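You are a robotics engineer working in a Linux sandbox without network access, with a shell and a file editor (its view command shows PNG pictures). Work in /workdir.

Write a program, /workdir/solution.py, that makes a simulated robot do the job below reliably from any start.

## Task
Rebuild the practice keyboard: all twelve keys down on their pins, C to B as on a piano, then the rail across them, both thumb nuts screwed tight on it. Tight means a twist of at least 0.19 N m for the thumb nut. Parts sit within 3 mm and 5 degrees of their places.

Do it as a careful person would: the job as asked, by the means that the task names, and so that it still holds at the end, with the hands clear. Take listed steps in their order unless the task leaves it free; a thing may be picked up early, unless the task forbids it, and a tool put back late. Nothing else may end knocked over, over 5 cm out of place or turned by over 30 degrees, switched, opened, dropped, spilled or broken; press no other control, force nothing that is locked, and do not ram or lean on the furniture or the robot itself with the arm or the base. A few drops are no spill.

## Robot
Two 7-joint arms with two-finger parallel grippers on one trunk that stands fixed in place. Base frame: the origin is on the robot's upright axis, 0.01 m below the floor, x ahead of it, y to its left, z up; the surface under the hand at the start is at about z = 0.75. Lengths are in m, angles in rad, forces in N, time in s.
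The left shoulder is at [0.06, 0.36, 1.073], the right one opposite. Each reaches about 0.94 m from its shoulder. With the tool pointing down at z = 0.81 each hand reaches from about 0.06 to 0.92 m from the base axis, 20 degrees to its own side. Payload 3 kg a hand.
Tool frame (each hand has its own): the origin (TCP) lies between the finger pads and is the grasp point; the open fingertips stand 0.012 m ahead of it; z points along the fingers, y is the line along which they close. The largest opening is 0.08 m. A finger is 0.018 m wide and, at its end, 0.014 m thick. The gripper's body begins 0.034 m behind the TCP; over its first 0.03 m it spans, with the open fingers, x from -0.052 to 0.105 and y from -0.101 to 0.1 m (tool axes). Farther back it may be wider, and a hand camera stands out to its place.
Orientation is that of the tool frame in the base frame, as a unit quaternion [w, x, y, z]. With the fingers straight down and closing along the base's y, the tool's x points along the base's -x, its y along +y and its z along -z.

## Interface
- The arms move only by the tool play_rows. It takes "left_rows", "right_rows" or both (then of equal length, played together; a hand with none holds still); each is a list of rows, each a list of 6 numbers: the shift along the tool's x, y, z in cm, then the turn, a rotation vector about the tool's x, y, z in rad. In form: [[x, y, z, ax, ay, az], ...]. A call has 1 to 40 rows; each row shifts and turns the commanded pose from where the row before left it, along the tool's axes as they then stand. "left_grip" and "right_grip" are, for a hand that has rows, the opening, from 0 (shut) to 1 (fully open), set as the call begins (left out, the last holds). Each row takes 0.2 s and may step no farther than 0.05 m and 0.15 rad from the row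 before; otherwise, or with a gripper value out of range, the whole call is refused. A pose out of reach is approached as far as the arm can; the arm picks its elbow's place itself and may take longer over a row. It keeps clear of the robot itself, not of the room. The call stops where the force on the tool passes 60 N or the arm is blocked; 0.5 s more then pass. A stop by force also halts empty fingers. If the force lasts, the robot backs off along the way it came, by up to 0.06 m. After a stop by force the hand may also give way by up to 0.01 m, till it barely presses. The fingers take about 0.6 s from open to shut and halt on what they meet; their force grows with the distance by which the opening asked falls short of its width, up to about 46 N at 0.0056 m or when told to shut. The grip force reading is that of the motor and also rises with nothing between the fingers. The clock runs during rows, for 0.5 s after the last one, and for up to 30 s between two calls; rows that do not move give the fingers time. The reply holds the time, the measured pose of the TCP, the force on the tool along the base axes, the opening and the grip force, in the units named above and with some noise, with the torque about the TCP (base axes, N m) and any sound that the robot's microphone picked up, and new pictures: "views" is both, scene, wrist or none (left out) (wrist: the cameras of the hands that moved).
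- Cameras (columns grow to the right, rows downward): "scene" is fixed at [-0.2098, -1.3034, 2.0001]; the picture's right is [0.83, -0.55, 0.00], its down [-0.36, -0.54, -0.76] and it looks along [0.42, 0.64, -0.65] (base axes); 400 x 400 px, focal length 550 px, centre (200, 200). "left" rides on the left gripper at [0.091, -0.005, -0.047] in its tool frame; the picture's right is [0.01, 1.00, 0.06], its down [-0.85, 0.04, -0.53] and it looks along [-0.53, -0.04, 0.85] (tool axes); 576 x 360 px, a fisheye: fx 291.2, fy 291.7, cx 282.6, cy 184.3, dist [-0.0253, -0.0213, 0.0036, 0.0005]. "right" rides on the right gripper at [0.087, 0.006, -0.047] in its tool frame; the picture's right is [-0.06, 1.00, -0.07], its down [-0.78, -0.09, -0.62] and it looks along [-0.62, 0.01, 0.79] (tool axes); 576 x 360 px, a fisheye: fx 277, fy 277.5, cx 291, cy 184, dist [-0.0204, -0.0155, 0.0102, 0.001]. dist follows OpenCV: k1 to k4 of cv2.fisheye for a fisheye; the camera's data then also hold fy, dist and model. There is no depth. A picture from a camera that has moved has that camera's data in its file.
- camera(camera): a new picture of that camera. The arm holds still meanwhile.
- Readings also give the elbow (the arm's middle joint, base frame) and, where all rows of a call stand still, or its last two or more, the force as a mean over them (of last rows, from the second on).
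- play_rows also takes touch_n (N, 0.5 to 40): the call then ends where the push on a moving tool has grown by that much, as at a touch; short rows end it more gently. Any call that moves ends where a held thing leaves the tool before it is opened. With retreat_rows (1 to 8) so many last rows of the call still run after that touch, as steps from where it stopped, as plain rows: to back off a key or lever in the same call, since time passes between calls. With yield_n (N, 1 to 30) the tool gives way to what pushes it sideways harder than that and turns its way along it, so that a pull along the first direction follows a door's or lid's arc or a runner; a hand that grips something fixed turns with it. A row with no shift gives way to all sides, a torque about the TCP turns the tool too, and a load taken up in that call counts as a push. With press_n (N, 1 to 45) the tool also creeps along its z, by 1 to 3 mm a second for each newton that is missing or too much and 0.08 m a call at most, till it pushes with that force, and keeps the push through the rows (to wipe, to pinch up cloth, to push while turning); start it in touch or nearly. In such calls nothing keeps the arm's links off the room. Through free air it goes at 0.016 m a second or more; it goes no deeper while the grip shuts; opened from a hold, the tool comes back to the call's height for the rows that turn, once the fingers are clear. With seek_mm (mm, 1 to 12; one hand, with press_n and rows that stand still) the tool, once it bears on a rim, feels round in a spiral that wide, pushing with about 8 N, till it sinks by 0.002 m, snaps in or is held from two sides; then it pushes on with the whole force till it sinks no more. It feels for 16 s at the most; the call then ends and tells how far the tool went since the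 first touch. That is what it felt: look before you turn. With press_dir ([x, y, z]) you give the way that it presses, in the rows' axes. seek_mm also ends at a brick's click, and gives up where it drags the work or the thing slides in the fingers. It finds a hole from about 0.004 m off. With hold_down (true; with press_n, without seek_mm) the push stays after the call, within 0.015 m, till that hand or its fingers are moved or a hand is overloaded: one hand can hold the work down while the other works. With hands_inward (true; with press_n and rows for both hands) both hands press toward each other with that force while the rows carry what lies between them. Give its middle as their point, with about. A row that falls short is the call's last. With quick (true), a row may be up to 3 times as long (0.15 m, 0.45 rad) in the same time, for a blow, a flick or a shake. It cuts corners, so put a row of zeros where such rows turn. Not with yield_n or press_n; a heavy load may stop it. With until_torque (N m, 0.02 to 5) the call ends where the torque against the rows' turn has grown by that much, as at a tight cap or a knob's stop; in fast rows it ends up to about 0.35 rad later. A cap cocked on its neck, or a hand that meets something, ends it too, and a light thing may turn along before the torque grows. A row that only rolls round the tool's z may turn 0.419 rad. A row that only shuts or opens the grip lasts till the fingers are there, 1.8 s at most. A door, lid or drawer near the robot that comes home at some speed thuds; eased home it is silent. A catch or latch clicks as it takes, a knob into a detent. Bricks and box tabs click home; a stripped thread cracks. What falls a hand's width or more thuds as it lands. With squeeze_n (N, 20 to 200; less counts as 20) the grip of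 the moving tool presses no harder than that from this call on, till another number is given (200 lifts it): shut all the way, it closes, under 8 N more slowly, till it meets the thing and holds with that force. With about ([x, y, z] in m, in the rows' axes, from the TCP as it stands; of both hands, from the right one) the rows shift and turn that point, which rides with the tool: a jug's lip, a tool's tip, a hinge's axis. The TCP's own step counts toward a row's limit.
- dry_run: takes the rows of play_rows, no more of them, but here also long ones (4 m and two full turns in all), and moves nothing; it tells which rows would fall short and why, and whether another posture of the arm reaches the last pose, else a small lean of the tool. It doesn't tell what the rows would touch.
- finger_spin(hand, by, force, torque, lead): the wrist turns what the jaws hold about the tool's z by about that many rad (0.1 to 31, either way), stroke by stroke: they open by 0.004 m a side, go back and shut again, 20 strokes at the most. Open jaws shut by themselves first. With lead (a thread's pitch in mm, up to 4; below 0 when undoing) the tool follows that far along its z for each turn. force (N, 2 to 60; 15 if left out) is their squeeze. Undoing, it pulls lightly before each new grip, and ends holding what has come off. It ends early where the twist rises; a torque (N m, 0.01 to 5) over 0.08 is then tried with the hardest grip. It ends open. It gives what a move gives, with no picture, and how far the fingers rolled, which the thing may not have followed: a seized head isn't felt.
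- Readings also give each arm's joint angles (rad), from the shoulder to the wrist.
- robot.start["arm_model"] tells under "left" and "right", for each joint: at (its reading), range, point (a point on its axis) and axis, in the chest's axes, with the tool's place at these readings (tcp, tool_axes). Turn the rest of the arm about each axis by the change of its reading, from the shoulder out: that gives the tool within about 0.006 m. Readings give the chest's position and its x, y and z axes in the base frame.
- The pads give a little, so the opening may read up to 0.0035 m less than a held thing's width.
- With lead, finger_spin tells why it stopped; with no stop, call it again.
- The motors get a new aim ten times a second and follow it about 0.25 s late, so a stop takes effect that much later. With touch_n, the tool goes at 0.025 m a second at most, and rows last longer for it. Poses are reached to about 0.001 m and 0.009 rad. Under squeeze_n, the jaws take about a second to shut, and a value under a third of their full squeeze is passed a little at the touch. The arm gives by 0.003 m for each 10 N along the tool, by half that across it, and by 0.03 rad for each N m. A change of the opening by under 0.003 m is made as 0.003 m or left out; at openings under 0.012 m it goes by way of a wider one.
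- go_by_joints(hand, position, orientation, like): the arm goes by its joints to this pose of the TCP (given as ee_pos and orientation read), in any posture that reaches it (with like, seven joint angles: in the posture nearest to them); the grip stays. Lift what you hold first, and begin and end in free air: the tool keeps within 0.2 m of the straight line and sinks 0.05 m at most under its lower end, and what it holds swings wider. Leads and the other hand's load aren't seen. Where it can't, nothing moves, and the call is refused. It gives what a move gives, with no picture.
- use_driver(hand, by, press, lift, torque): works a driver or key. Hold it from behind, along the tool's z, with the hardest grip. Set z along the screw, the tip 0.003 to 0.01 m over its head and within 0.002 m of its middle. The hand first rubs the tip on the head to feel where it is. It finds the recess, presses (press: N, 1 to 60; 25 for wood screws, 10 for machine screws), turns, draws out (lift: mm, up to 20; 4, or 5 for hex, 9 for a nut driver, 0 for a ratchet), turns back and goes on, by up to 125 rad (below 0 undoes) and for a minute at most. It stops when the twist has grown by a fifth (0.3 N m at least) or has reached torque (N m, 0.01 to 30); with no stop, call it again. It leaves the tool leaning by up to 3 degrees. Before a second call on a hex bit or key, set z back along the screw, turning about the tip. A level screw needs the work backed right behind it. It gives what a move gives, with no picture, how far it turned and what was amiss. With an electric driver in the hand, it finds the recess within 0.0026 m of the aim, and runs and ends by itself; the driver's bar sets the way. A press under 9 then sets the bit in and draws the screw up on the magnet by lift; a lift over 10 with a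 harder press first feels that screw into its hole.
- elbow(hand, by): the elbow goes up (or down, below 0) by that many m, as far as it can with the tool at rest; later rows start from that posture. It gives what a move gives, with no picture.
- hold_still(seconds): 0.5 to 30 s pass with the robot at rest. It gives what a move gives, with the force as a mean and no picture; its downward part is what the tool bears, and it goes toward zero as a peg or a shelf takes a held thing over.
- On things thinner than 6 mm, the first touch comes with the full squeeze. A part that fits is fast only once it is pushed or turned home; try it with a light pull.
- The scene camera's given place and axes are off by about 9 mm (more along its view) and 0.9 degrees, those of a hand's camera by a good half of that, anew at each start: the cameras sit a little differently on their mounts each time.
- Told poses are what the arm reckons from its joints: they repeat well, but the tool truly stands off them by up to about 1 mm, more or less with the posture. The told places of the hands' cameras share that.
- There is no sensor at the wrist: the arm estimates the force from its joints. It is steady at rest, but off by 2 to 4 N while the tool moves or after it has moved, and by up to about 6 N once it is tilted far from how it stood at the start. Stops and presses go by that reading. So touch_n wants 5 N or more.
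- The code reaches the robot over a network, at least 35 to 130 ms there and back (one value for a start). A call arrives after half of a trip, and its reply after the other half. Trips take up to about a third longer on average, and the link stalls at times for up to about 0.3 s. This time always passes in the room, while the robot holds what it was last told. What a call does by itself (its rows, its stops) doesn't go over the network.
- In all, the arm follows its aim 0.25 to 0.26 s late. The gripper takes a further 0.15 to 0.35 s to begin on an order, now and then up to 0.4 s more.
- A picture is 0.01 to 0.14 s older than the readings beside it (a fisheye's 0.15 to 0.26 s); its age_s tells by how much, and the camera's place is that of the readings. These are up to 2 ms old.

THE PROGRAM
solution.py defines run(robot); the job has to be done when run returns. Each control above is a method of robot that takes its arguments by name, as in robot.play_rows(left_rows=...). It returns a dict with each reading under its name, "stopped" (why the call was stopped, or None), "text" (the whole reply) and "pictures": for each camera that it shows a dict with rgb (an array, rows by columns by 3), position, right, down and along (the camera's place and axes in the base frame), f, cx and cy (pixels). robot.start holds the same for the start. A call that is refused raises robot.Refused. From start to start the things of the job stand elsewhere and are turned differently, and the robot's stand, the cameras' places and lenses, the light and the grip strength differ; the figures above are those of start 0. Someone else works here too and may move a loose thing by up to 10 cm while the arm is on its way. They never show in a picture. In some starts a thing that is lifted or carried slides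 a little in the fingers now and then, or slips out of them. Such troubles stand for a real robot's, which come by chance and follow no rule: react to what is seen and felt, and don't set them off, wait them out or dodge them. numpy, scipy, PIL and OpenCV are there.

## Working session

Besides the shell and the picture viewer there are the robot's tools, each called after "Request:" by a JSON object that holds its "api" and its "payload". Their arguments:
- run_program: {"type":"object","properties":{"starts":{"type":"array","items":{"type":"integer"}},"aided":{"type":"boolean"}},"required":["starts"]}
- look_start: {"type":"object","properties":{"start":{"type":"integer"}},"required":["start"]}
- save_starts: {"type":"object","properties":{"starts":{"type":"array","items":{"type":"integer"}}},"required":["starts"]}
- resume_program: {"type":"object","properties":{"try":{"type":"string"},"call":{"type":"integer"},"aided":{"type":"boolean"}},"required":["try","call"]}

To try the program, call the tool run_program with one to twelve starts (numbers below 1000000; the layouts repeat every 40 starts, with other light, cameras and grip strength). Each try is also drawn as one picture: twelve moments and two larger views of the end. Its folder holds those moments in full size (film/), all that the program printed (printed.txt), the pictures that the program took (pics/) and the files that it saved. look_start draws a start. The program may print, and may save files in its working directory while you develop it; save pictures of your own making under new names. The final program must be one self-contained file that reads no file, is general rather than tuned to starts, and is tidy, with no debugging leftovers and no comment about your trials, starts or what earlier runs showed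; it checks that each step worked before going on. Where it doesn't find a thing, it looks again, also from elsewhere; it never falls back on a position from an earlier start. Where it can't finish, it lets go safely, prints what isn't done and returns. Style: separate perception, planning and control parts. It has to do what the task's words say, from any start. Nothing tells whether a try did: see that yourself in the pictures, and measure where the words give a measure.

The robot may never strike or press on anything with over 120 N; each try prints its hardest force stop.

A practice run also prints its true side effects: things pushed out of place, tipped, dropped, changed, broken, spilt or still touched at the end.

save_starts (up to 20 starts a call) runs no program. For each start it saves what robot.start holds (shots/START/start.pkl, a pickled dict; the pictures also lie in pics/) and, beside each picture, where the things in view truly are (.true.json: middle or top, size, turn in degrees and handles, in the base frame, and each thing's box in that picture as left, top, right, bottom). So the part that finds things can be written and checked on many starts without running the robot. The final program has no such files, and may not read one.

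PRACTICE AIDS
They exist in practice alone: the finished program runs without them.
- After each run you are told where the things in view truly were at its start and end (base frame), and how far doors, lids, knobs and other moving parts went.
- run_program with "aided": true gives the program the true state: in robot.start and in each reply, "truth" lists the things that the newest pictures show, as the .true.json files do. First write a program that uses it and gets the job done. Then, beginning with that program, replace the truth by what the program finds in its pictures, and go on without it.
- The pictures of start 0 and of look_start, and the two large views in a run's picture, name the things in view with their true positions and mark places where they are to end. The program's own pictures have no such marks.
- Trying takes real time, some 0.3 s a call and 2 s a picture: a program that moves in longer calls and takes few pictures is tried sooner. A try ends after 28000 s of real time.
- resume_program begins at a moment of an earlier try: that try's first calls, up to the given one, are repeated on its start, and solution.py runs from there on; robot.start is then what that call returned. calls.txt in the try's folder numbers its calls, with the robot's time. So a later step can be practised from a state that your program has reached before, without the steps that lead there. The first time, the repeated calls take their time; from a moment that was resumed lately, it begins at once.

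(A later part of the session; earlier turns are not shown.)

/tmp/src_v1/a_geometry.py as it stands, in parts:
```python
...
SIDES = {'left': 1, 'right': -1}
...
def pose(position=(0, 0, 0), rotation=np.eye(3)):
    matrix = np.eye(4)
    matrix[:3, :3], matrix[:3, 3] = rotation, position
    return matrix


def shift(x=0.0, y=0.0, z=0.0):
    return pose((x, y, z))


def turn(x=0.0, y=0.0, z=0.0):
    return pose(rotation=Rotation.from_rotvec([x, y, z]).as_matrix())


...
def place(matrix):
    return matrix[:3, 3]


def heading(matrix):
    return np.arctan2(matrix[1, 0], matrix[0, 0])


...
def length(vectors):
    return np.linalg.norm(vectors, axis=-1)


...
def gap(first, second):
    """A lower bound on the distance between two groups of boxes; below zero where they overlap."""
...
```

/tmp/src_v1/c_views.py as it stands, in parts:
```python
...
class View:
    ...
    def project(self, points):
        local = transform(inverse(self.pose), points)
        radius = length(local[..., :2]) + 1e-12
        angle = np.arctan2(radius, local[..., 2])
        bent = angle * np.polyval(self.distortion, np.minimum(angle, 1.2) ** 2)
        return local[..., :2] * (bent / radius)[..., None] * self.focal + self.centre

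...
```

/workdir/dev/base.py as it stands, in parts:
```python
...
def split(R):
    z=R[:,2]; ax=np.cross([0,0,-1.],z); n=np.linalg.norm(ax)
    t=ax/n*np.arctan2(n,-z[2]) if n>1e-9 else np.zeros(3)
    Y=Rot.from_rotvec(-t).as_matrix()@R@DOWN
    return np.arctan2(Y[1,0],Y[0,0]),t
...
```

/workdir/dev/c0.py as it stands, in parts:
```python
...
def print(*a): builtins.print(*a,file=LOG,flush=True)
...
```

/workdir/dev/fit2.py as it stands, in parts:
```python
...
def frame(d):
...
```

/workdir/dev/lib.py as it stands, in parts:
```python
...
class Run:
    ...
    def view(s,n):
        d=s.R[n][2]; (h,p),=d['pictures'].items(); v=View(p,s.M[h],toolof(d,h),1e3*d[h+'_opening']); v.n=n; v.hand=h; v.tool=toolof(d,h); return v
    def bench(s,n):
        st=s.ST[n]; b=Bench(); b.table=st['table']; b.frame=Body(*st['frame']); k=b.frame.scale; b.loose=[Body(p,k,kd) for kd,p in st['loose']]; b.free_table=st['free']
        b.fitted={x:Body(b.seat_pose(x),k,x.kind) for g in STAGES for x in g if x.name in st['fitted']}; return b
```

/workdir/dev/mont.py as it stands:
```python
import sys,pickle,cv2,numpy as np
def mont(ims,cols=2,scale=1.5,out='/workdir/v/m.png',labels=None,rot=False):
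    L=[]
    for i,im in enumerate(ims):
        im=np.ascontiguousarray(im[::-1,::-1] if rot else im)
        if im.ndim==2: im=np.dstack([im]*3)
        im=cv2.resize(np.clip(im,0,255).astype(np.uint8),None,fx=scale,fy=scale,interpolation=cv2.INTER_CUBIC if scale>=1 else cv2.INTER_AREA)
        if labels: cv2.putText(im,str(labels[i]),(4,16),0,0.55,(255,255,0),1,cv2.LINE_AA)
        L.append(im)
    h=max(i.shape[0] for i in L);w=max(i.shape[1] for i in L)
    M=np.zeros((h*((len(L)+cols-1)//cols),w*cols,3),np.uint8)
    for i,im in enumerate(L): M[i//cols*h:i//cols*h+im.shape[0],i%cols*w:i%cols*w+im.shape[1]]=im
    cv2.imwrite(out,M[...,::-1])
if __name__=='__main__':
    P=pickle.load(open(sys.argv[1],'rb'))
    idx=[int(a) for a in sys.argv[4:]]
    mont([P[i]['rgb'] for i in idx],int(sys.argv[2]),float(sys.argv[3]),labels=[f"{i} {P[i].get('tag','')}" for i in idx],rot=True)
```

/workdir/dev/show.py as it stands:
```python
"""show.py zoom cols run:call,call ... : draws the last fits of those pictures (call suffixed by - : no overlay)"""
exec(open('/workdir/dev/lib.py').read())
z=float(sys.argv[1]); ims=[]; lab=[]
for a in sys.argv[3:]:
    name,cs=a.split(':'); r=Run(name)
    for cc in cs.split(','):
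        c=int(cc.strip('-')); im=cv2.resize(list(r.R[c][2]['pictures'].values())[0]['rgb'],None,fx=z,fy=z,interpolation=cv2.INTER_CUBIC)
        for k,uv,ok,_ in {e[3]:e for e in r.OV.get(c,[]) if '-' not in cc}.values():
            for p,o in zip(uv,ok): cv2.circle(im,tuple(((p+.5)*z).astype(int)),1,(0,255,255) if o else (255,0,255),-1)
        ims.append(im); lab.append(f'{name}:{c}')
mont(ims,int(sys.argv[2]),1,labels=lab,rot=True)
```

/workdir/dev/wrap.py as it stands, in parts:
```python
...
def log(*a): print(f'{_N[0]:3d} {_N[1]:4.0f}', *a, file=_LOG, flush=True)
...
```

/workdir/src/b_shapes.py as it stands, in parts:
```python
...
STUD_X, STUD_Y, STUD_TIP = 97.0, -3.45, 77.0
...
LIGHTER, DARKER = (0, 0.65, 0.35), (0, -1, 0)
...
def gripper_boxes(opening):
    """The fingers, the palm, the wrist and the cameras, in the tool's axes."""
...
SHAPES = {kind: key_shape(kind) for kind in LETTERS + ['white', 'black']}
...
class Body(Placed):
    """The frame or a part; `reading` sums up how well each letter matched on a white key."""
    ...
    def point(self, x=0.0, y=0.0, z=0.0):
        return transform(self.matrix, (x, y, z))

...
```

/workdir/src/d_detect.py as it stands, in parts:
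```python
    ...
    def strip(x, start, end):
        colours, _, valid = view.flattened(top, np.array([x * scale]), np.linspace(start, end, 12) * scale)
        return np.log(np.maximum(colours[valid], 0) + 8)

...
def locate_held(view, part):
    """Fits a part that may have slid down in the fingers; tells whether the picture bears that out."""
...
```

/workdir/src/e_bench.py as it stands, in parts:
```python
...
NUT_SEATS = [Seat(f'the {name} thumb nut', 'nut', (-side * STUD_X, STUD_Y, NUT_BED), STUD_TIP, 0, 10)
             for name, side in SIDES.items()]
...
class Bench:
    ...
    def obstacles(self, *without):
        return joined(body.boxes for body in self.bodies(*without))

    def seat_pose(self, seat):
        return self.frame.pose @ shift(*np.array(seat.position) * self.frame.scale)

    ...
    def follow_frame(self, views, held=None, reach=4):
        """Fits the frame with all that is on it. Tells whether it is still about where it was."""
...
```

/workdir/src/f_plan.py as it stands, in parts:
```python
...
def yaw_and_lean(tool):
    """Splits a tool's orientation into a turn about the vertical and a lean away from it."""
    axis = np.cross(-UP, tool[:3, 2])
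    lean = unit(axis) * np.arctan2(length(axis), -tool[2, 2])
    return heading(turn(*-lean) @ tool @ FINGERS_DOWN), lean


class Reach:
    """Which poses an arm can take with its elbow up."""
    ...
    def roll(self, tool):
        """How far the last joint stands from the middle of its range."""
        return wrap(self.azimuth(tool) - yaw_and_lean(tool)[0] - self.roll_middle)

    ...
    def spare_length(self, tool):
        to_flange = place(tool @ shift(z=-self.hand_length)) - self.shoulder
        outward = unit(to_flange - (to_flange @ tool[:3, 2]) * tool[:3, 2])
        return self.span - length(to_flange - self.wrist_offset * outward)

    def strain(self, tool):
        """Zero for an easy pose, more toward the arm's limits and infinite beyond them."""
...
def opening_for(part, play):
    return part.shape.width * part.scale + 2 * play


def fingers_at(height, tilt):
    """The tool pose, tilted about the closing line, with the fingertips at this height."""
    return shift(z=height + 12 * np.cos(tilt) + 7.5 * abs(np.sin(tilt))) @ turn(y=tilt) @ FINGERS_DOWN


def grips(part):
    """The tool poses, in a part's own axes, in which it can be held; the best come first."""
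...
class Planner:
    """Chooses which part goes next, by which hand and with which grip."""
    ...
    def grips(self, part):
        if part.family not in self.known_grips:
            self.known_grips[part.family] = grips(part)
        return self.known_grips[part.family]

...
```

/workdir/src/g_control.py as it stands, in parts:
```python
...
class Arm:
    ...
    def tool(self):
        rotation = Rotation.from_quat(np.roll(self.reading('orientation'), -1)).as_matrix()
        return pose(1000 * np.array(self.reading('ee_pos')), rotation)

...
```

Request:
{"api": "run_program", "payload": {"starts": [1,4,9,13,14,33], "aided": true}}

```text
start 1: the program ran to its end; ended at 997 s after 427 calls; force stops 0; side effects: none; picture: runs/019_start1/film.png
truly, at the start (base frame, m): practice keyboard frame middle [0.597, 0.022, 0.774], turned -73.0 degrees; white c key middle [0.434, 0.526, 0.744], turned 88.0 degrees; black key middle [0.59, -0.131, 0.75], turned -69.0 degrees; white d key middle [0.54, -0.191, 0.744], turned 102.0 degrees; black key middle [0.483, 0.219, 0.75], turned -67.0 degrees; white e key middle [0.719, -0.42, 0.744], turned 114.0 degrees; white f key middle [0.443, 0.254, 0.744], turned -76.0 degrees; black key middle [0.406, 0.383, 0.75], turned -80.0 degrees; white g key middle [0.442, 0.33, 0.744], turned 96.0 degrees; black key middle [0.649, -0.263, 0.75], turned -77.0 degrees; white a key middle [0.455, 0.168, 0.744], turned -64.0 degrees; black key middle [0.698, -0.296, 0.75], turned -82.0 degrees; white b key middle [0.62, -0.22, 0.744], turned -77.0 degrees; key rail middle [0.649, 0.339, 0.743], turned -68.0 degrees; thumb nut middle [0.801, 0.003, 0.744], turned -90.0 degrees; thumb nut middle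 [0.778, -0.117, 0.744], turned 10.0 degrees
truly, at the end (base frame, m): practice keyboard frame middle [0.593, 0.019, 0.774], turned -74.0 degrees; white c key middle [0.576, 0.088, 0.774], turned -74.0 degrees; black key middle [0.62, 0.019, 0.78], turned -74.0 degrees; white d key middle [0.581, 0.065, 0.774], turned -74.0 degrees; black key middle [0.607, 0.058, 0.78], turned -74.0 degrees; white e key middle [0.588, 0.043, 0.774], turned -74.0 degrees; white f key middle [0.594, 0.02, 0.774], turned -74.0 degrees; black key middle [0.599, 0.084, 0.78], turned -74.0 degrees; white g key middle [0.601, -0.003, 0.774], turned -74.0 degrees; black key middle [0.627, -0.008, 0.78], turned -74.0 degrees; white a key middle [0.608, -0.025, 0.774], turned -74.0 degrees; black key middle [0.634, -0.033, 0.78], turned -74.0 degrees; white b key middle [0.615, -0.048, 0.774], turned -74.0 degrees; key rail middle [0.59, 0.019, 0.792], turned -74.0 degrees; thumb nut middle [0.564, 0.111, 0.807], turned 154.0 degrees; thumb nut middle [0.617, -0.074, 0.807], turned -154.0 degrees
The keyboard is rebuilt.

start 4: the program ran to its end; ended at 980 s after 484 calls; force stops 0; side effects: none; picture: runs/019_start4/film.png
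truly, at the start (base frame, m): practice keyboard frame middle [0.668, 0.037, 0.784], turned -83.0 degrees; white c key middle [0.672, -0.319, 0.753], turned 93.0 degrees; black key middle [0.681, -0.106, 0.758], turned -83.0 degrees; white d key middle [0.571, 0.393, 0.753], turned 81.0 degrees; black key middle [0.628, 0.227, 0.758], turned -93.0 degrees; white e key middle [0.654, -0.173, 0.753], turned -78.0 degrees; white f key middle [0.644, 0.184, 0.753], turned -91.0 degrees; black key middle [0.632, 0.5, 0.758], turned 92.0 degrees; white g key middle [0.572, 0.435, 0.753], turned -99.0 degrees; black key middle [0.691, -0.272, 0.758], turned -88.0 degrees; white a key middle [0.702, -0.212, 0.753], turned -79.0 degrees; black key middle [0.652, -0.427, 0.758], turned -106.0 degrees; white b key middle [0.584, 0.284, 0.753], turned -78.0 degrees; key rail middle [0.771, 0.366, 0.752], turned -82.0 degrees; thumb nut middle [0.869, -0.169, 0.753], turned 75.0 degrees; thumb nut middle [0.889, -0.047, 0.753], turned -33.0 degrees
truly, at the end (base frame, m): practice keyboard frame middle [0.666, 0.036, 0.784], turned -83.0 degrees; white c key middle [0.659, 0.109, 0.784], turned -83.0 degrees; black key middle [0.691, 0.03, 0.79], turned -83.0 degrees; white d key middle [0.661, 0.085, 0.784], turned -83.0 degrees; black key middle [0.687, 0.073, 0.79], turned -83.0 degrees; white e key middle [0.665, 0.06, 0.784], turned -83.0 degrees; white f key middle [0.668, 0.036, 0.784], turned -83.0 degrees; black key middle [0.682, 0.102, 0.79], turned -83.0 degrees; white g key middle [0.671, 0.011, 0.784], turned -83.0 degrees; black key middle [0.696, 0.002, 0.79], turned -83.0 degrees; white a key middle [0.673, -0.013, 0.784], turned -83.0 degrees; black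 key middle [0.698, -0.025, 0.79], turned -83.0 degrees; white b key middle [0.676, -0.037, 0.784], turned -83.0 degrees; key rail middle [0.663, 0.036, 0.803], turned -84.0 degrees; thumb nut middle [0.675, -0.064, 0.818], turned 25.0 degrees; thumb nut middle [0.889, -0.047, 0.753], turned -33.0 degrees
Setback: stopped in row 5 (left hand): the held thing left the tool
Setback: no part can be taken
Setback: no part can be taken
Setback: no part can be taken
Setback: no part can be taken
Setback: no part can be taken
Setback: no part can be taken
Setback: no part can be taken
Not done: the left thumb nut is not on; the left thumb nut is not tight

start 9: the program ran to its end; ended at 1137 s after 466 calls; force stops 0; side effects: none; picture: runs/019_start9/film.png
truly, at the start (base frame, m): practice keyboard frame middle [0.633, 0.092, 0.778], turned -81.0 degrees; white c key middle [0.484, 0.581, 0.749], turned 135.0 degrees; black key middle [0.711, -0.041, 0.754], turned -79.0 degrees; white d key middle [0.533, 0.231, 0.749], turned 98.0 degrees; black key middle [0.523, 0.297, 0.754], turned -78.0 degrees; white e key middle [0.558, 0.398, 0.749], turned 105.0 degrees; white f key middle [0.546, 0.341, 0.749], turned 98.0 degrees; black key middle [0.547, 0.468, 0.754], turned -69.0 degrees; white g key middle [0.654, -0.091, 0.749], turned -76.0 degrees; black key middle [0.643, -0.234, 0.754], turned -61.0 degrees; white a key middle [0.72, -0.259, 0.749], turned 125.0 degrees; black key middle [0.826, -0.364, 0.754], turned 9.0 degrees; white b key middle [0.646, -0.148, 0.749], turned -85.0 degrees; key rail middle [0.757, 0.395, 0.748], turned -83.0 degrees; thumb nut middle [0.871, 0.14, 0.749], turned 36.0 degrees; thumb nut middle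 [0.822, 0.039, 0.749], turned -176.0 degrees
truly, at the end (base frame, m): practice keyboard frame middle [0.632, 0.092, 0.778], turned -81.0 degrees; white c key middle [0.624, 0.16, 0.778], turned -81.0 degrees; black key middle [0.657, 0.088, 0.784], turned -81.0 degrees; white d key middle [0.627, 0.138, 0.778], turned -82.0 degrees; black key middle [0.651, 0.127, 0.784], turned -81.0 degrees; white e key middle [0.63, 0.115, 0.778], turned -81.0 degrees; white f key middle [0.634, 0.093, 0.778], turned -81.0 degrees; black key middle [0.647, 0.154, 0.784], turned -81.0 degrees; white g key middle [0.637, 0.07, 0.778], turned -81.0 degrees; black key middle [0.664, 0.037, 0.784], turned -81.0 degrees; white a key middle [0.64, 0.048, 0.778], turned -81.0 degrees; black key middle [0.66, 0.062, 0.784], turned -81.0 degrees; white b key middle [0.644, 0.025, 0.778], turned -81.0 degrees; key rail middle [0.629, 0.092, 0.796], turned -81.0 degrees; thumb nut middle [0.643, 0.0, 0.81], turned 166.0 degrees; thumb nut middle [0.615, 0.184, 0.81], turned -134.0 degrees
The keyboard is rebuilt.

start 13: the program ran to its end; ended at 1178 s after 545 calls; force stops 0; side effects: none; picture: runs/019_start13/film.png
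truly, at the start (base frame, m): practice keyboard frame middle [0.62, 0.089, 0.773], turned -90.0 degrees; white c key middle [0.531, 0.582, 0.743], turned -77.0 degrees; black key middle [0.857, 0.14, 0.749], turned -22.0 degrees; white d key middle [0.571, -0.188, 0.743], turned 94.0 degrees; black key middle [0.558, 0.315, 0.749], turned -72.0 degrees; white e key middle [0.596, -0.142, 0.743], turned -91.0 degrees; white f key middle [0.58, 0.494, 0.743], turned 106.0 degrees; black key middle [0.587, 0.438, 0.749], turned -83.0 degrees; white g key middle [0.742, 0.339, 0.743], turned 2.0 degrees; black key middle [0.614, -0.242, 0.749], turned -92.0 degrees; white a key middle [0.547, 0.23, 0.743], turned 95.0 degrees; black key middle [0.713, -0.378, 0.749], turned -76.0 degrees; white b key middle [0.564, -0.317, 0.743], turned 88.0 degrees; key rail middle [0.549, 0.366, 0.742], turned -162.0 degrees; thumb nut middle [0.769, -0.122, 0.743], turned 106.0 degrees; thumb nut middle [0.697, -0.064, 0.743], turned 141.0 degrees
truly, at the end (base frame, m): practice keyboard frame middle [0.612, 0.085, 0.773], turned -90.0 degrees; white c key middle [0.614, 0.154, 0.773], turned -90.0 degrees; black key middle [0.636, 0.077, 0.778], turned -90.0 degrees; white d key middle [0.614, 0.131, 0.773], turned -90.0 degrees; black key middle [0.635, 0.144, 0.778], turned -90.0 degrees; white e key middle [0.614, 0.108, 0.773], turned -90.0 degrees; white f key middle [0.614, 0.085, 0.773], turned -90.0 degrees; black key middle [0.636, 0.117, 0.778], turned -90.0 degrees; white g key middle [0.613, 0.062, 0.773], turned -90.0 degrees; black key middle [0.636, 0.024, 0.778], turned -90.0 degrees; white a key middle [0.613, 0.039, 0.773], turned -90.0 degrees; black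 key middle [0.635, 0.051, 0.778], turned -90.0 degrees; white b key middle [0.613, 0.016, 0.773], turned -90.0 degrees; key rail middle [0.609, 0.084, 0.79], turned 90.0 degrees; thumb nut middle [0.609, 0.179, 0.805], turned 58.0 degrees; thumb nut middle [0.609, -0.009, 0.805], turned -163.0 degrees
Setback: the left thumb nut is not down in its place
Setback: not found: nut
The keyboard is rebuilt.

start 14: the program ran to its end; ended at 1128 s after 464 calls; force stops 0; side effects: none; picture: runs/019_start14/film.png
truly, at the start (base frame, m): practice keyboard frame middle [0.586, -0.134, 0.79], turned -100.0 degrees; white c key middle [0.642, 0.162, 0.758], turned 72.0 degrees; black key middle [0.625, -0.306, 0.764], turned -110.0 degrees; white d key middle [0.494, -0.317, 0.758], turned 79.0 degrees; black key middle [0.646, 0.107, 0.764], turned -103.0 degrees; white e key middle [0.535, -0.475, 0.758], turned 76.0 degrees; white f key middle [0.703, 0.002, 0.758], turned -116.0 degrees; black key middle [0.825, 0.239, 0.764], turned 174.0 degrees; white g key middle [0.507, -0.368, 0.758], turned -101.0 degrees; black key middle [0.611, -0.448, 0.764], turned -101.0 degrees; white a key middle [0.645, 0.229, 0.758], turned 88.0 degrees; black key middle [0.435, -0.527, 0.764], turned -92.0 degrees; white b key middle [0.636, 0.313, 0.758], turned -74.0 degrees; key rail middle [0.862, -0.192, 0.757], turned 93.0 degrees; thumb nut middle [0.505, -0.624, 0.758], turned -17.0 degrees; thumb nut middle [0.36, -0.62, 0.758], turned 112.0 degrees
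truly, at the end (base frame, m): practice keyboard frame middle [0.586, -0.134, 0.79], turned -100.0 degrees; white c key middle [0.601, -0.061, 0.79], turned -100.0 degrees; black key middle [0.61, -0.148, 0.796], turned -100.0 degrees; white d key middle [0.596, -0.086, 0.79], turned -100.0 degrees; black key middle [0.617, -0.105, 0.796], turned -100.0 degrees; white e key middle [0.592, -0.11, 0.79], turned -100.0 degrees; white f key middle [0.588, -0.134, 0.79], turned -100.0 degrees; black key middle [0.598, -0.203, 0.796], turned -100.0 degrees; white g key middle [0.583, -0.159, 0.79], turned -100.0 degrees; black key middle [0.605, -0.176, 0.796], turned -100.0 degrees; white a key middle [0.578, -0.184, 0.79], turned -100.0 degrees; black key middle [0.622, -0.075, 0.796], turned -100.0 degrees; white b key middle [0.574, -0.208, 0.79], turned -100.0 degrees; key rail middle [0.582, -0.133, 0.809], turned 80.0 degrees; thumb nut middle [0.601, -0.033, 0.825], turned 83.0 degrees; thumb nut middle [0.564, -0.234, 0.825], turned -102.0 degrees
The keyboard is rebuilt.

start 33: the program ran to its end; ended at 1219 s after 486 calls; force stops 0; side effects: none; picture: runs/019_start33/film.png
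truly, at the start (base frame, m): practice keyboard frame middle [0.67, -0.169, 0.781], turned -100.0 degrees; white c key middle [0.565, -0.399, 0.753], turned 78.0 degrees; black key middle [0.599, -0.307, 0.758], turned -104.0 degrees; white d key middle [0.652, 0.139, 0.753], turned -104.0 degrees; black key middle [0.692, 0.034, 0.758], turned -110.0 degrees; white e key middle [0.683, -0.023, 0.753], turned -108.0 degrees; white f key middle [0.55, -0.347, 0.753], turned -105.0 degrees; black key middle [0.721, 0.187, 0.758], turned -102.0 degrees; white g key middle [0.708, 0.267, 0.753], turned 57.0 degrees; black key middle [0.516, -0.46, 0.758], turned -106.0 degrees; white a key middle [0.653, 0.095, 0.753], turned 80.0 degrees; black key middle [0.516, -0.648, 0.758], turned -66.0 degrees; white b key middle [0.563, -0.554, 0.753], turned 81.0 degrees; key rail middle [0.881, 0.075, 0.752], turned -86.0 degrees; thumb nut middle [0.767, -0.464, 0.753], turned -128.0 degrees; thumb nut middle [0.82, -0.308, 0.753], turned 56.0 degrees
truly, at the end (base frame, m): practice keyboard frame middle [0.669, -0.169, 0.781], turned -100.0 degrees; white c key middle [0.682, -0.105, 0.781], turned -100.0 degrees; black key middle [0.69, -0.181, 0.786], turned -100.0 degrees; white d key middle [0.677, -0.126, 0.781], turned -100.0 degrees; black key middle [0.701, -0.117, 0.786], turned -100.0 degrees; white e key middle [0.674, -0.148, 0.781], turned -100.0 degrees; white f key middle [0.67, -0.17, 0.781], turned -100.0 degrees; black key middle [0.682, -0.23, 0.786], turned -100.0 degrees; white g key middle [0.666, -0.191, 0.781], turned -100.0 degrees; black key middle [0.697, -0.143, 0.786], turned -100.0 degrees; white a key middle [0.663, -0.212, 0.781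], turned -100.0 degrees; black key middle [0.684, -0.205, 0.786], turned -100.0 degrees; white b key middle [0.659, -0.234, 0.781], turned -100.0 degrees; key rail middle [0.666, -0.169, 0.798], turned -100.0 degrees; thumb nut middle [0.65, -0.256, 0.812], turned -51.0 degrees; thumb nut middle [0.682, -0.081, 0.812], turned -98.0 degrees
Setback: stopped in row 7 (right hand): the held thing left the tool
The keyboard is rebuilt.
```

```bash
cd /workdir && cat > dev/summ.py <<'E'
import sys,glob,re,numpy as np
np.set_printoptions(suppress=True,linewidth=200,precision=2)
num=lambda s:[float(x) for x in re.findall(r'-?\d+\.?\d*',s)]
for d in sorted(sum((glob.glob(f'/workdir/runs/{a}*') for a in sys.argv[1:]),[])):
    try: L=open(d+'/log.txt').read().split('\n')
    except Exception: continue
    H=[];S=[];held=[];o=[];mv=''
    for l in L:
        n=l.split()[0] if l.strip() else ''
        if ' MOVE ' in l: mv=l.split()[4]; o+= [f'{n}:relay-{mv}'] if ' None ' in l else []
        if ' height ' in l:
            a=np.array(num(l[l.index('['):])).reshape(-1,2)
            if len(a)==0: o.append(f'{n}:noheight-{mv}')
            elif 'nut' not in l: s,h=max(map(tuple,a)); H.append(h); S.append(s)
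        if ' held [' in l: held.append(max(num(l[l.index('['):l.index(']')])))
        if '  frame [' in l:
            a=num(l[l.index('['):])
            if np.hypot(a[4],a[5])>2.2 or a[0]<.6 or a[2]<.4: o.append(f'{n}:frame{a[0],a[2],a[4],a[5]}')
        if '  down ' in l:
            a=num(l[l.index('down'):])
            if mv!='nut' and a[0]>a[1]+3: o.append(f'{n}:down-{mv}{a[:3]}')
        for w in('SEEK','PRESS','RAKE'):
            if w in l: o.append(f'{n}:{w}')
        if 'SETBACK' in l: o.append(f'{n}:!'+l[-22:])
        if 'snug' in l: a=num(l[l.index('['):]); o.append(f'{n}:snug{len(a)}{a[-3:]}')
        if 'Error' in l: o.append(l)
    print(d.split('/')[-1],f'h {min(H,default=0):.1f}..{max(H,default=0):.1f} s{min(S,default=0):.2f} held{min(held,default=0):.2f}',' '.join(o).replace(', ',','))
E
python dev/summ.py 019
```

```text
019_start1 h -0.2..1.6 s0.84 held0.59 353:SEEK 358:frame(0.93,0.88,2.31,-2.27) 382:snug4[0.25,0.34,0.33] 416:noheight-nut 424:snug2[0.38,0.42]
019_start13 h -0.1..2.8 s0.81 held0.65 239:PRESS 307:RAKE 409:snug12[0.35,0.28,0.51] 426:SEEK 431:frame(0.72,0.42,3.57,-1.9) 431:noheight-nut 431:PRESS 437:noheight-nut 437:! not down in its place 446:noheight-nut 484:!SETBACK not found: nut 488:frame(0.92,0.79,-0.85,-4.19) 525:snug12[0.15,0.15,0.15] 542:snug7[0.25,0.33,0.57]
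019_start14 h -0.3..2.1 s0.81 held0.71 315:RAKE 404:snug2[0.5,0.49] 460:snug6[0.19,0.3,0.49]
019_start33 h -0.3..0.7 s0.75 held0.49 75:!ld thing left the tool 300:relay-black 339:RAKE 426:snug2[0.45,0.37] 483:snug8[0.2,0.46,0.47]
019_start4 h -0.2..1.5 s0.79 held0.38 72:!ld thing left the tool 363:relay-nut 433:snug3[0.2,0.46,0.48] 434:!K no part can be taken 443:!K no part can be taken 451:!K no part can be taken 459:!K no part can be taken 467:!K no part can be taken 475:!K no part can be taken 483:!K no part can be taken
019_start9 h -0.2..2.1 s0.89 held0.50 395:snug5[0.28,0.33,0.51] 396:relay-nut 463:snug5[0.25,0.31,0.39]
```

```bash
cd /workdir && lg(){ awk -v a=$2 -v b=$3 '$1>=a && $1<=b' runs/$1/log.txt | grep -v 'follow\|home' | cut -c1-150; }; lg 019_start13 239 245; lg 019_start13 405 545; lg 019_start1 350 358;  lg 019_start1 416 416; grep 'held \[0.3' runs/019_start4/log.txt | cut -c1-150; python dev/show.py 1.3 2 019_start13:423,428,431 019_start1:416
```

```text
239  397   frame [  0.94 687.     0.87 119.  ] [0.53 0.23 0.05] [0.07 0.4  1.61]
239  397   height key 1 (C) [0.96 2.76 0.94 3.25 0.91 3.57 0.86 5.41]
239  397   PRESS
241  404     > play_rows ["stopped in row 14 (left hand): the force on the tool changed by as much as was asked; the commanded pose now lies on the ro
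245  410   frame [  0.93 691.     0.73 128.  ] [-0.05  0.04 -0.02] [ 0.    0.28 -2.7 ]
245  410   height key 1 (C) [1.   0.3  0.97 2.05 0.89 6.92 0.88 9.32]
245  410 MOVE left D key 3 (D) [ 0.   29.14 15.4 ] [-1.57  0.   -0.    0.  ] 5 1.3
409  824   snug -0.06 [-0.04 -0.02  0.    0.07 -0.11  0.12  0.03  0.17  0.24  0.35  0.28  0.51]
410  826 MOVE right nut the left thumb nut [ 0.   0.  15.4] [-0.39  0.   -0.    0.  ] 5 3.5
423  846   held [0.88 0.66 0.22 0.47 0.25] [ 0.17 -0.48  0.08] [ 3.08 17.02 -0.05]
423  846   frame [  0.85 307.     0.84  19.  ] [ 1.15  0.96 -0.19] [ 0.48  0.56 -0.29]
425  849     > play_rows ["stopped in row 3 (right hand): the force on the tool changed by as much as was asked; the commanded pose now lies on the ro
425  849   down 12.3 of 0.0 tips 13.6 [-0.21  0.08] [-1.6, -2.2, 0.9]
426  861     > play_rows ['the right tool went since the first touch: [-0.0088, -0.0043, 0.0]']
426  861   SEEK 6.7 [ 7.02 -7.73 -6.84]
431  869   frame [  0.72 933.     0.42  48.  ] [ 3.57 -1.9  -0.99] [-0.38 -0.95  2.71]
431  869   height the left thumb nut []
431  869   PRESS
433  874     > play_rows ["stopped in row 6 (right hand): the force on the tool changed by as much as was asked; the commanded pose now lies on the ro
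437  881   frame [  0.79 924.     0.66  32.  ] [ 0.32 -0.59 -0.92] [-0.06 -0.28  0.86]
437  881   height the left thumb nut []
437  881 SETBACK the left thumb nut is not down in its place
440  891   frame [  0.74 919.     0.62  48.  ] [ 0.5  -1.1  -0.66] [-0.34  0.98 -2.06]
446  900   height the left thumb nut []
484  950 SETBACK not found: nut
488  960   frame [  0.92 920.     0.79  47.  ] [-0.85 -4.19 -0.15] [0.05 0.97 3.18]
494  968   height the left thumb nut [0.94 4.58 0.92 5.22 0.9  5.77]
496  972   frame [  0.81 588.     0.79  48.  ] [ 0.01 -0.75  0.2 ] [0.37 0.25 4.37]
499  976   height the left thumb nut [0.76 6.63 0.79 6.82]
500 1045   spin None [-0.7  -0.25 13.99] 18.326
503 1050   frame [  0.82 375.     0.76  38.  ] [0.08 0.53 0.21] [ 0.63 -0.09  4.38]
505 1051   height the left thumb nut [0.87 3.9 ]
506 1120   spin None [-1.22  0.44 15.39] 18.326
509 1124   frame [  0.91 365.     0.78  37.  ] [-0.44 -0.75  0.32] [0.46 0.53 6.09]
512 1127   height the left thumb nut [0.94 1.08]
525 1140   snug -0.18 [0.15 0.2  0.22 0.21 0.13 0.08 0.08 0.02 0.08 0.15 0.15 0.15]
527 1156     > finger_spin ['stopped: the twist at the wrist rose to the torque asked for']
527 1156   spin the twist at the wrist rose to the torque asked for [ 0.11 -0.18 16.99] 1.117
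530 1161   frame [  0.89 362.     0.86  37.  ] [0.21 0.05 0.17] [0.49 0.36 1.08]
534 1164   height the left thumb nut [0.92 0.65]
542 1172   snug -0.07 [0.45 0.23 0.   0.16 0.25 0.33 0.57]
352  598     > play_rows ["stopped in row 3 (right hand): the force on the tool changed by as much as was asked; the commanded pose now lies on the ro
352  598   down 12.4 of 0.0 tips 13.9 [0.6  0.14] [0.7, 0.2, 0.8]
353  613     > play_rows ['the right tool went since the first touch: [-0.0046, -0.0032, 0.0]', 'stopped in row 2 (right hand): it sank and bears agai
353  613   SEEK 5.8 [ 1.03  4.96 -5.87]
358  619   frame [  0.93 923.     0.88  59.  ] [ 2.31 -2.27 -0.08] [ -0.27  -1.13 -20.36]
358  619   height the right thumb nut [ 0.88  6.32  0.86  6.56  0.49 10.3 ]
416  902   height the left thumb nut []
336  588   held [0.38 0.33 0.1  0.14 0.17] [0.06 1.14 1.04] [ 0.01  0.52 -1.  ]Traceback (most recent call last):
  File "/workdir/dev/show.py", line 7, in <module>
    c=int(cc.strip('-')); im=cv2.resize(list(r.R[c][2]['pictures'].values())[0]['rgb'],None,fx=z,fy=z,interpolation=cv2.INTER_CUBIC)
                                        ~~~~~~~~~~~~~~~~~~~~~~~~~~~~~~~~~~~~^^^
IndexError: list index out of range
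```

```bash
cd /workdir && cat > /tmp/a.py <<'E'
exec(open('/workdir/dev/lib.py').read())
ims=[];lab=[]
for name,n in [('019_start13',423),('019_start1',None),('011_start7',389),('019_start14',None),('019_start9',None),('019_start33',None)]:
    r=Run(name)
    n=n or [k for k in r.ST if r.ST[k]['held'] and r.ST[k]['held'][0]=='nut'][0]
    v=r.view(n); b=r.bench(n); nut=Body(v.tool@r.ST[n]['held'][1],b.frame.scale,'nut'); locate_held(v,nut); b.follow_frame([v],nut)
    seat=min(NUT_SEATS,key=lambda s:length(place(b.seat_pose(s))-place(v.tool))); x=seat.position[0]
    c=v.project(b.frame.point(x,STUD_Y,85)).astype(int); z=4; x0,y0=c[0]-50,min(c[1]-65,360-140)
    im=cv2.resize(v.image[y0:y0+140,x0:x0+100],None,fx=z,fy=z,interpolation=cv2.INTER_CUBIC).clip(0,255).astype(np.uint8)
    A=np.arange(12)*np.pi/6
    P=[b.frame.point(x+3*np.cos(a),STUD_Y+3*np.sin(a),h) for a in A for h in(63,77)]+[nut.point(q*np.cos(a),q*np.sin(a),16) for a in A for q in(3,12.3)]
    for p in v.project(np.array(P)): cv2.circle(im,tuple(((p-(x0,y0)+.5)*z).astype(int)),1,(0,255,255),-1)
    ims.append(im); lab.append(name[4:])
mont(ims,3,1,labels=lab,rot=True)
E
python /tmp/a.py
```

```text
(no output)
```

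View /workdir/v/m.png

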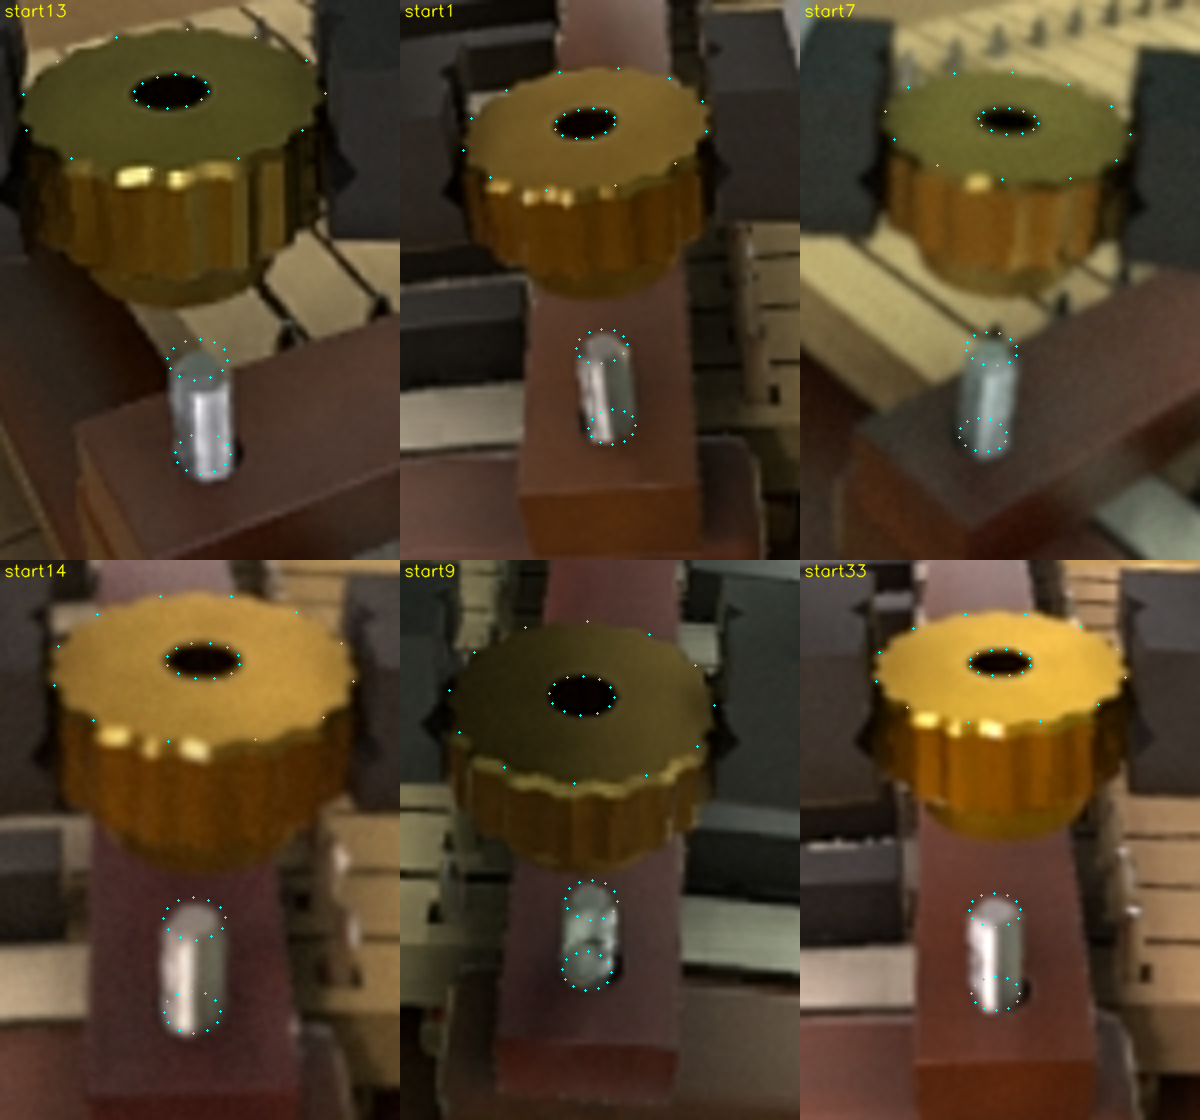

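```bash
cd /workdir && cat > /tmp/a.py <<'E'
exec(open('/workdir/dev/lib.py').read())
r=Run('019_start4')
for n in (max(r.ST), [k for k in sorted(r.ST) if r.ST[k]['loose']][0]):
    b=r.bench(n); P=Planner(b,{h:Reach(r.R[0][2],h) for h in SIDES}); nut=max([p for p in b.loose if p.kind=='nut'],key=lambda p:p.pose[0,3]); print(n,nut.point(),heading(nut.pose),b.table)
    res=[(P.reaches['right'].spare_length(nut.pose@g),gap(nut.pose@g@gripper_boxes(opening_for(nut,3)),b.obstacles(nut)),P.reaches['right'].roll(nut.pose@g),P.reaches['right'].strain(nut.pose@g),np.arccos(-g[2,2]),g[2,3],yaw_and_lean(nut.pose@g)[0]) for c,g in grips(nut)]
    print(np.array([x for x in res if x[0]>2 and x[1]>-8]))
for name,n in [('019_start4',336),('011_start30',298)]:
    r=Run(name); v=r.view(n); k,T=r.ST[n]['held']; import copy
    SHAPES['x']=copy.deepcopy(SHAPES[k]); e=SHAPES['x'].edges; e[(e[:,4]==LIGHTER).all(1),4]=0
    log=print
    for kk in(k,'x'): locate_held(v,Body(v.tool@T,r.ST[n]['frame'][1],kk))
E
python /tmp/a.py
```

```text
483 [887.32 -47.74 744.35] 1.2010266335531925e-05 744.3469074816744
[[ 7.46 -7.07 -1.93   inf  0.65 17.71 -3.14]
 [ 8.69 -7.07 -1.93  2.06  0.65 22.37 -3.14]
 [13.39 -7.35 -2.39  1.95  0.65 22.37 -2.75]]
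66 [888.   -47.11 744.35] 2.8312070790538214e-06 744.3469074816744
[[ 6.62 -4.04 -1.93   inf  0.65 17.71 -3.14]
 [11.27 -6.99 -2.39  2.05  0.65 17.71 -2.75]
 [ 7.85 -1.23 -1.93   inf  0.65 22.37 -3.14]
 [12.57 -4.18 -2.39  1.99  0.65 22.37 -2.75]]
  held [0.38 0.33 0.1  0.14 0.17] [0.06 1.14 1.04] [ 0.01  0.52 -1.  ]
  held [0.86 0.81 0.71 0.67 0.4 ] [ 0.05 -1.79 -0.7 ] [-9.45  0.24  0.21]
  held [0.47 0.37 0.05 0.18 0.15] [0.09 0.77 0.76] [-1.23  0.93 -1.84]
  held [0.68 0.84 0.6  0.36 0.2 ] [ 0.01 -1.45 -1.74] [ 4.44  0.05 -0.69]/tmp/a.py:5: RuntimeWarning: invalid value encountered in arccos
  res=[(P.reaches['right'].spare_length(nut.pose@g),gap(nut.pose@g@gripper_boxes(opening_for(nut,3)),b.obstacles(nut)),P.reaches['right'].roll(nut.pose@g),P.reaches['right'].strain(nut.pose@g),np.arccos(-g[2,2]),g[2,3],yaw_and_lean(nut.pose@g)[0]) for c,g in grips(nut)]
```

```bash
cd /workdir && cat > /tmp/a.py <<'E'
exec(open('/workdir/dev/lib.py').read())
r=Run('019_start4')
for n in (max(r.ST), [k for k in sorted(r.ST) if r.ST[k]['loose']][0]):
    b=r.bench(n); R=Reach(r.R[0][2],'right'); nut=max([p for p in b.loose if p.kind=='nut'],key=lambda p:p.pose[0,3]); ob=b.obstacles(*b.loose); res=[]
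    for yaw,t,k,d in itertools.product((-.1,0,.1,.2),(.5,.58,.65,.72,.8),(16,21),(10,8)):
        T=shift(*nut.point())@turn(z=yaw+np.pi)@shift(k*t)@fingers_at((16-d)*nut.scale,t); G=T@gripper_boxes(opening_for(nut,3))
        g=[gap(G[i:i+1],ob) for i in (6,7,9)]; res.append((yaw,t,k,d,R.spare_length(T),*g))
    res=np.array(res); res=res[res[:,4]>6]; print(res[np.argsort(-res[:,5:].min(1))][:8])
E
python /tmp/a.py
```

```text
[[ 0.2   0.58 16.    8.    6.98  9.13  7.5   9.22]
 [ 0.2   0.58 21.    8.    9.74  6.71  7.5   9.22]
 [ 0.2   0.58 16.   10.    6.45  8.    5.43  9.22]
 [ 0.2   0.58 21.   10.    9.21  5.57  5.43  9.22]
 [ 0.2   0.65 16.    8.   12.55  4.55  3.19  7.22]
 [ 0.1   0.58 21.    8.    8.09 14.6   7.5   2.26]
 [ 0.2   0.65 21.    8.   15.62  1.97  3.19  7.22]
 [ 0.2   0.65 16.   10.   11.98  3.3   1.12  5.15]]
[[ 0.2   0.58 21.    8.    8.9  16.35 11.8  11.49]
 [ 0.2   0.58 16.    8.    6.14 18.78 14.22 11.49]
 [ 0.2   0.58 21.   10.    8.38 15.22 10.67 10.01]
 [ 0.2   0.65 16.    8.   11.71 15.38  8.19  7.22]
 [ 0.2   0.65 21.    8.   14.79 12.79  5.6   7.22]
 [ 0.2   0.65 16.   10.   11.15 14.13  6.93  5.15]
 [ 0.2   0.65 21.   10.   14.22 11.54  4.35  5.15]
 [ 0.1   0.58 21.   10.    6.73 18.09 17.8   3.13]]
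```

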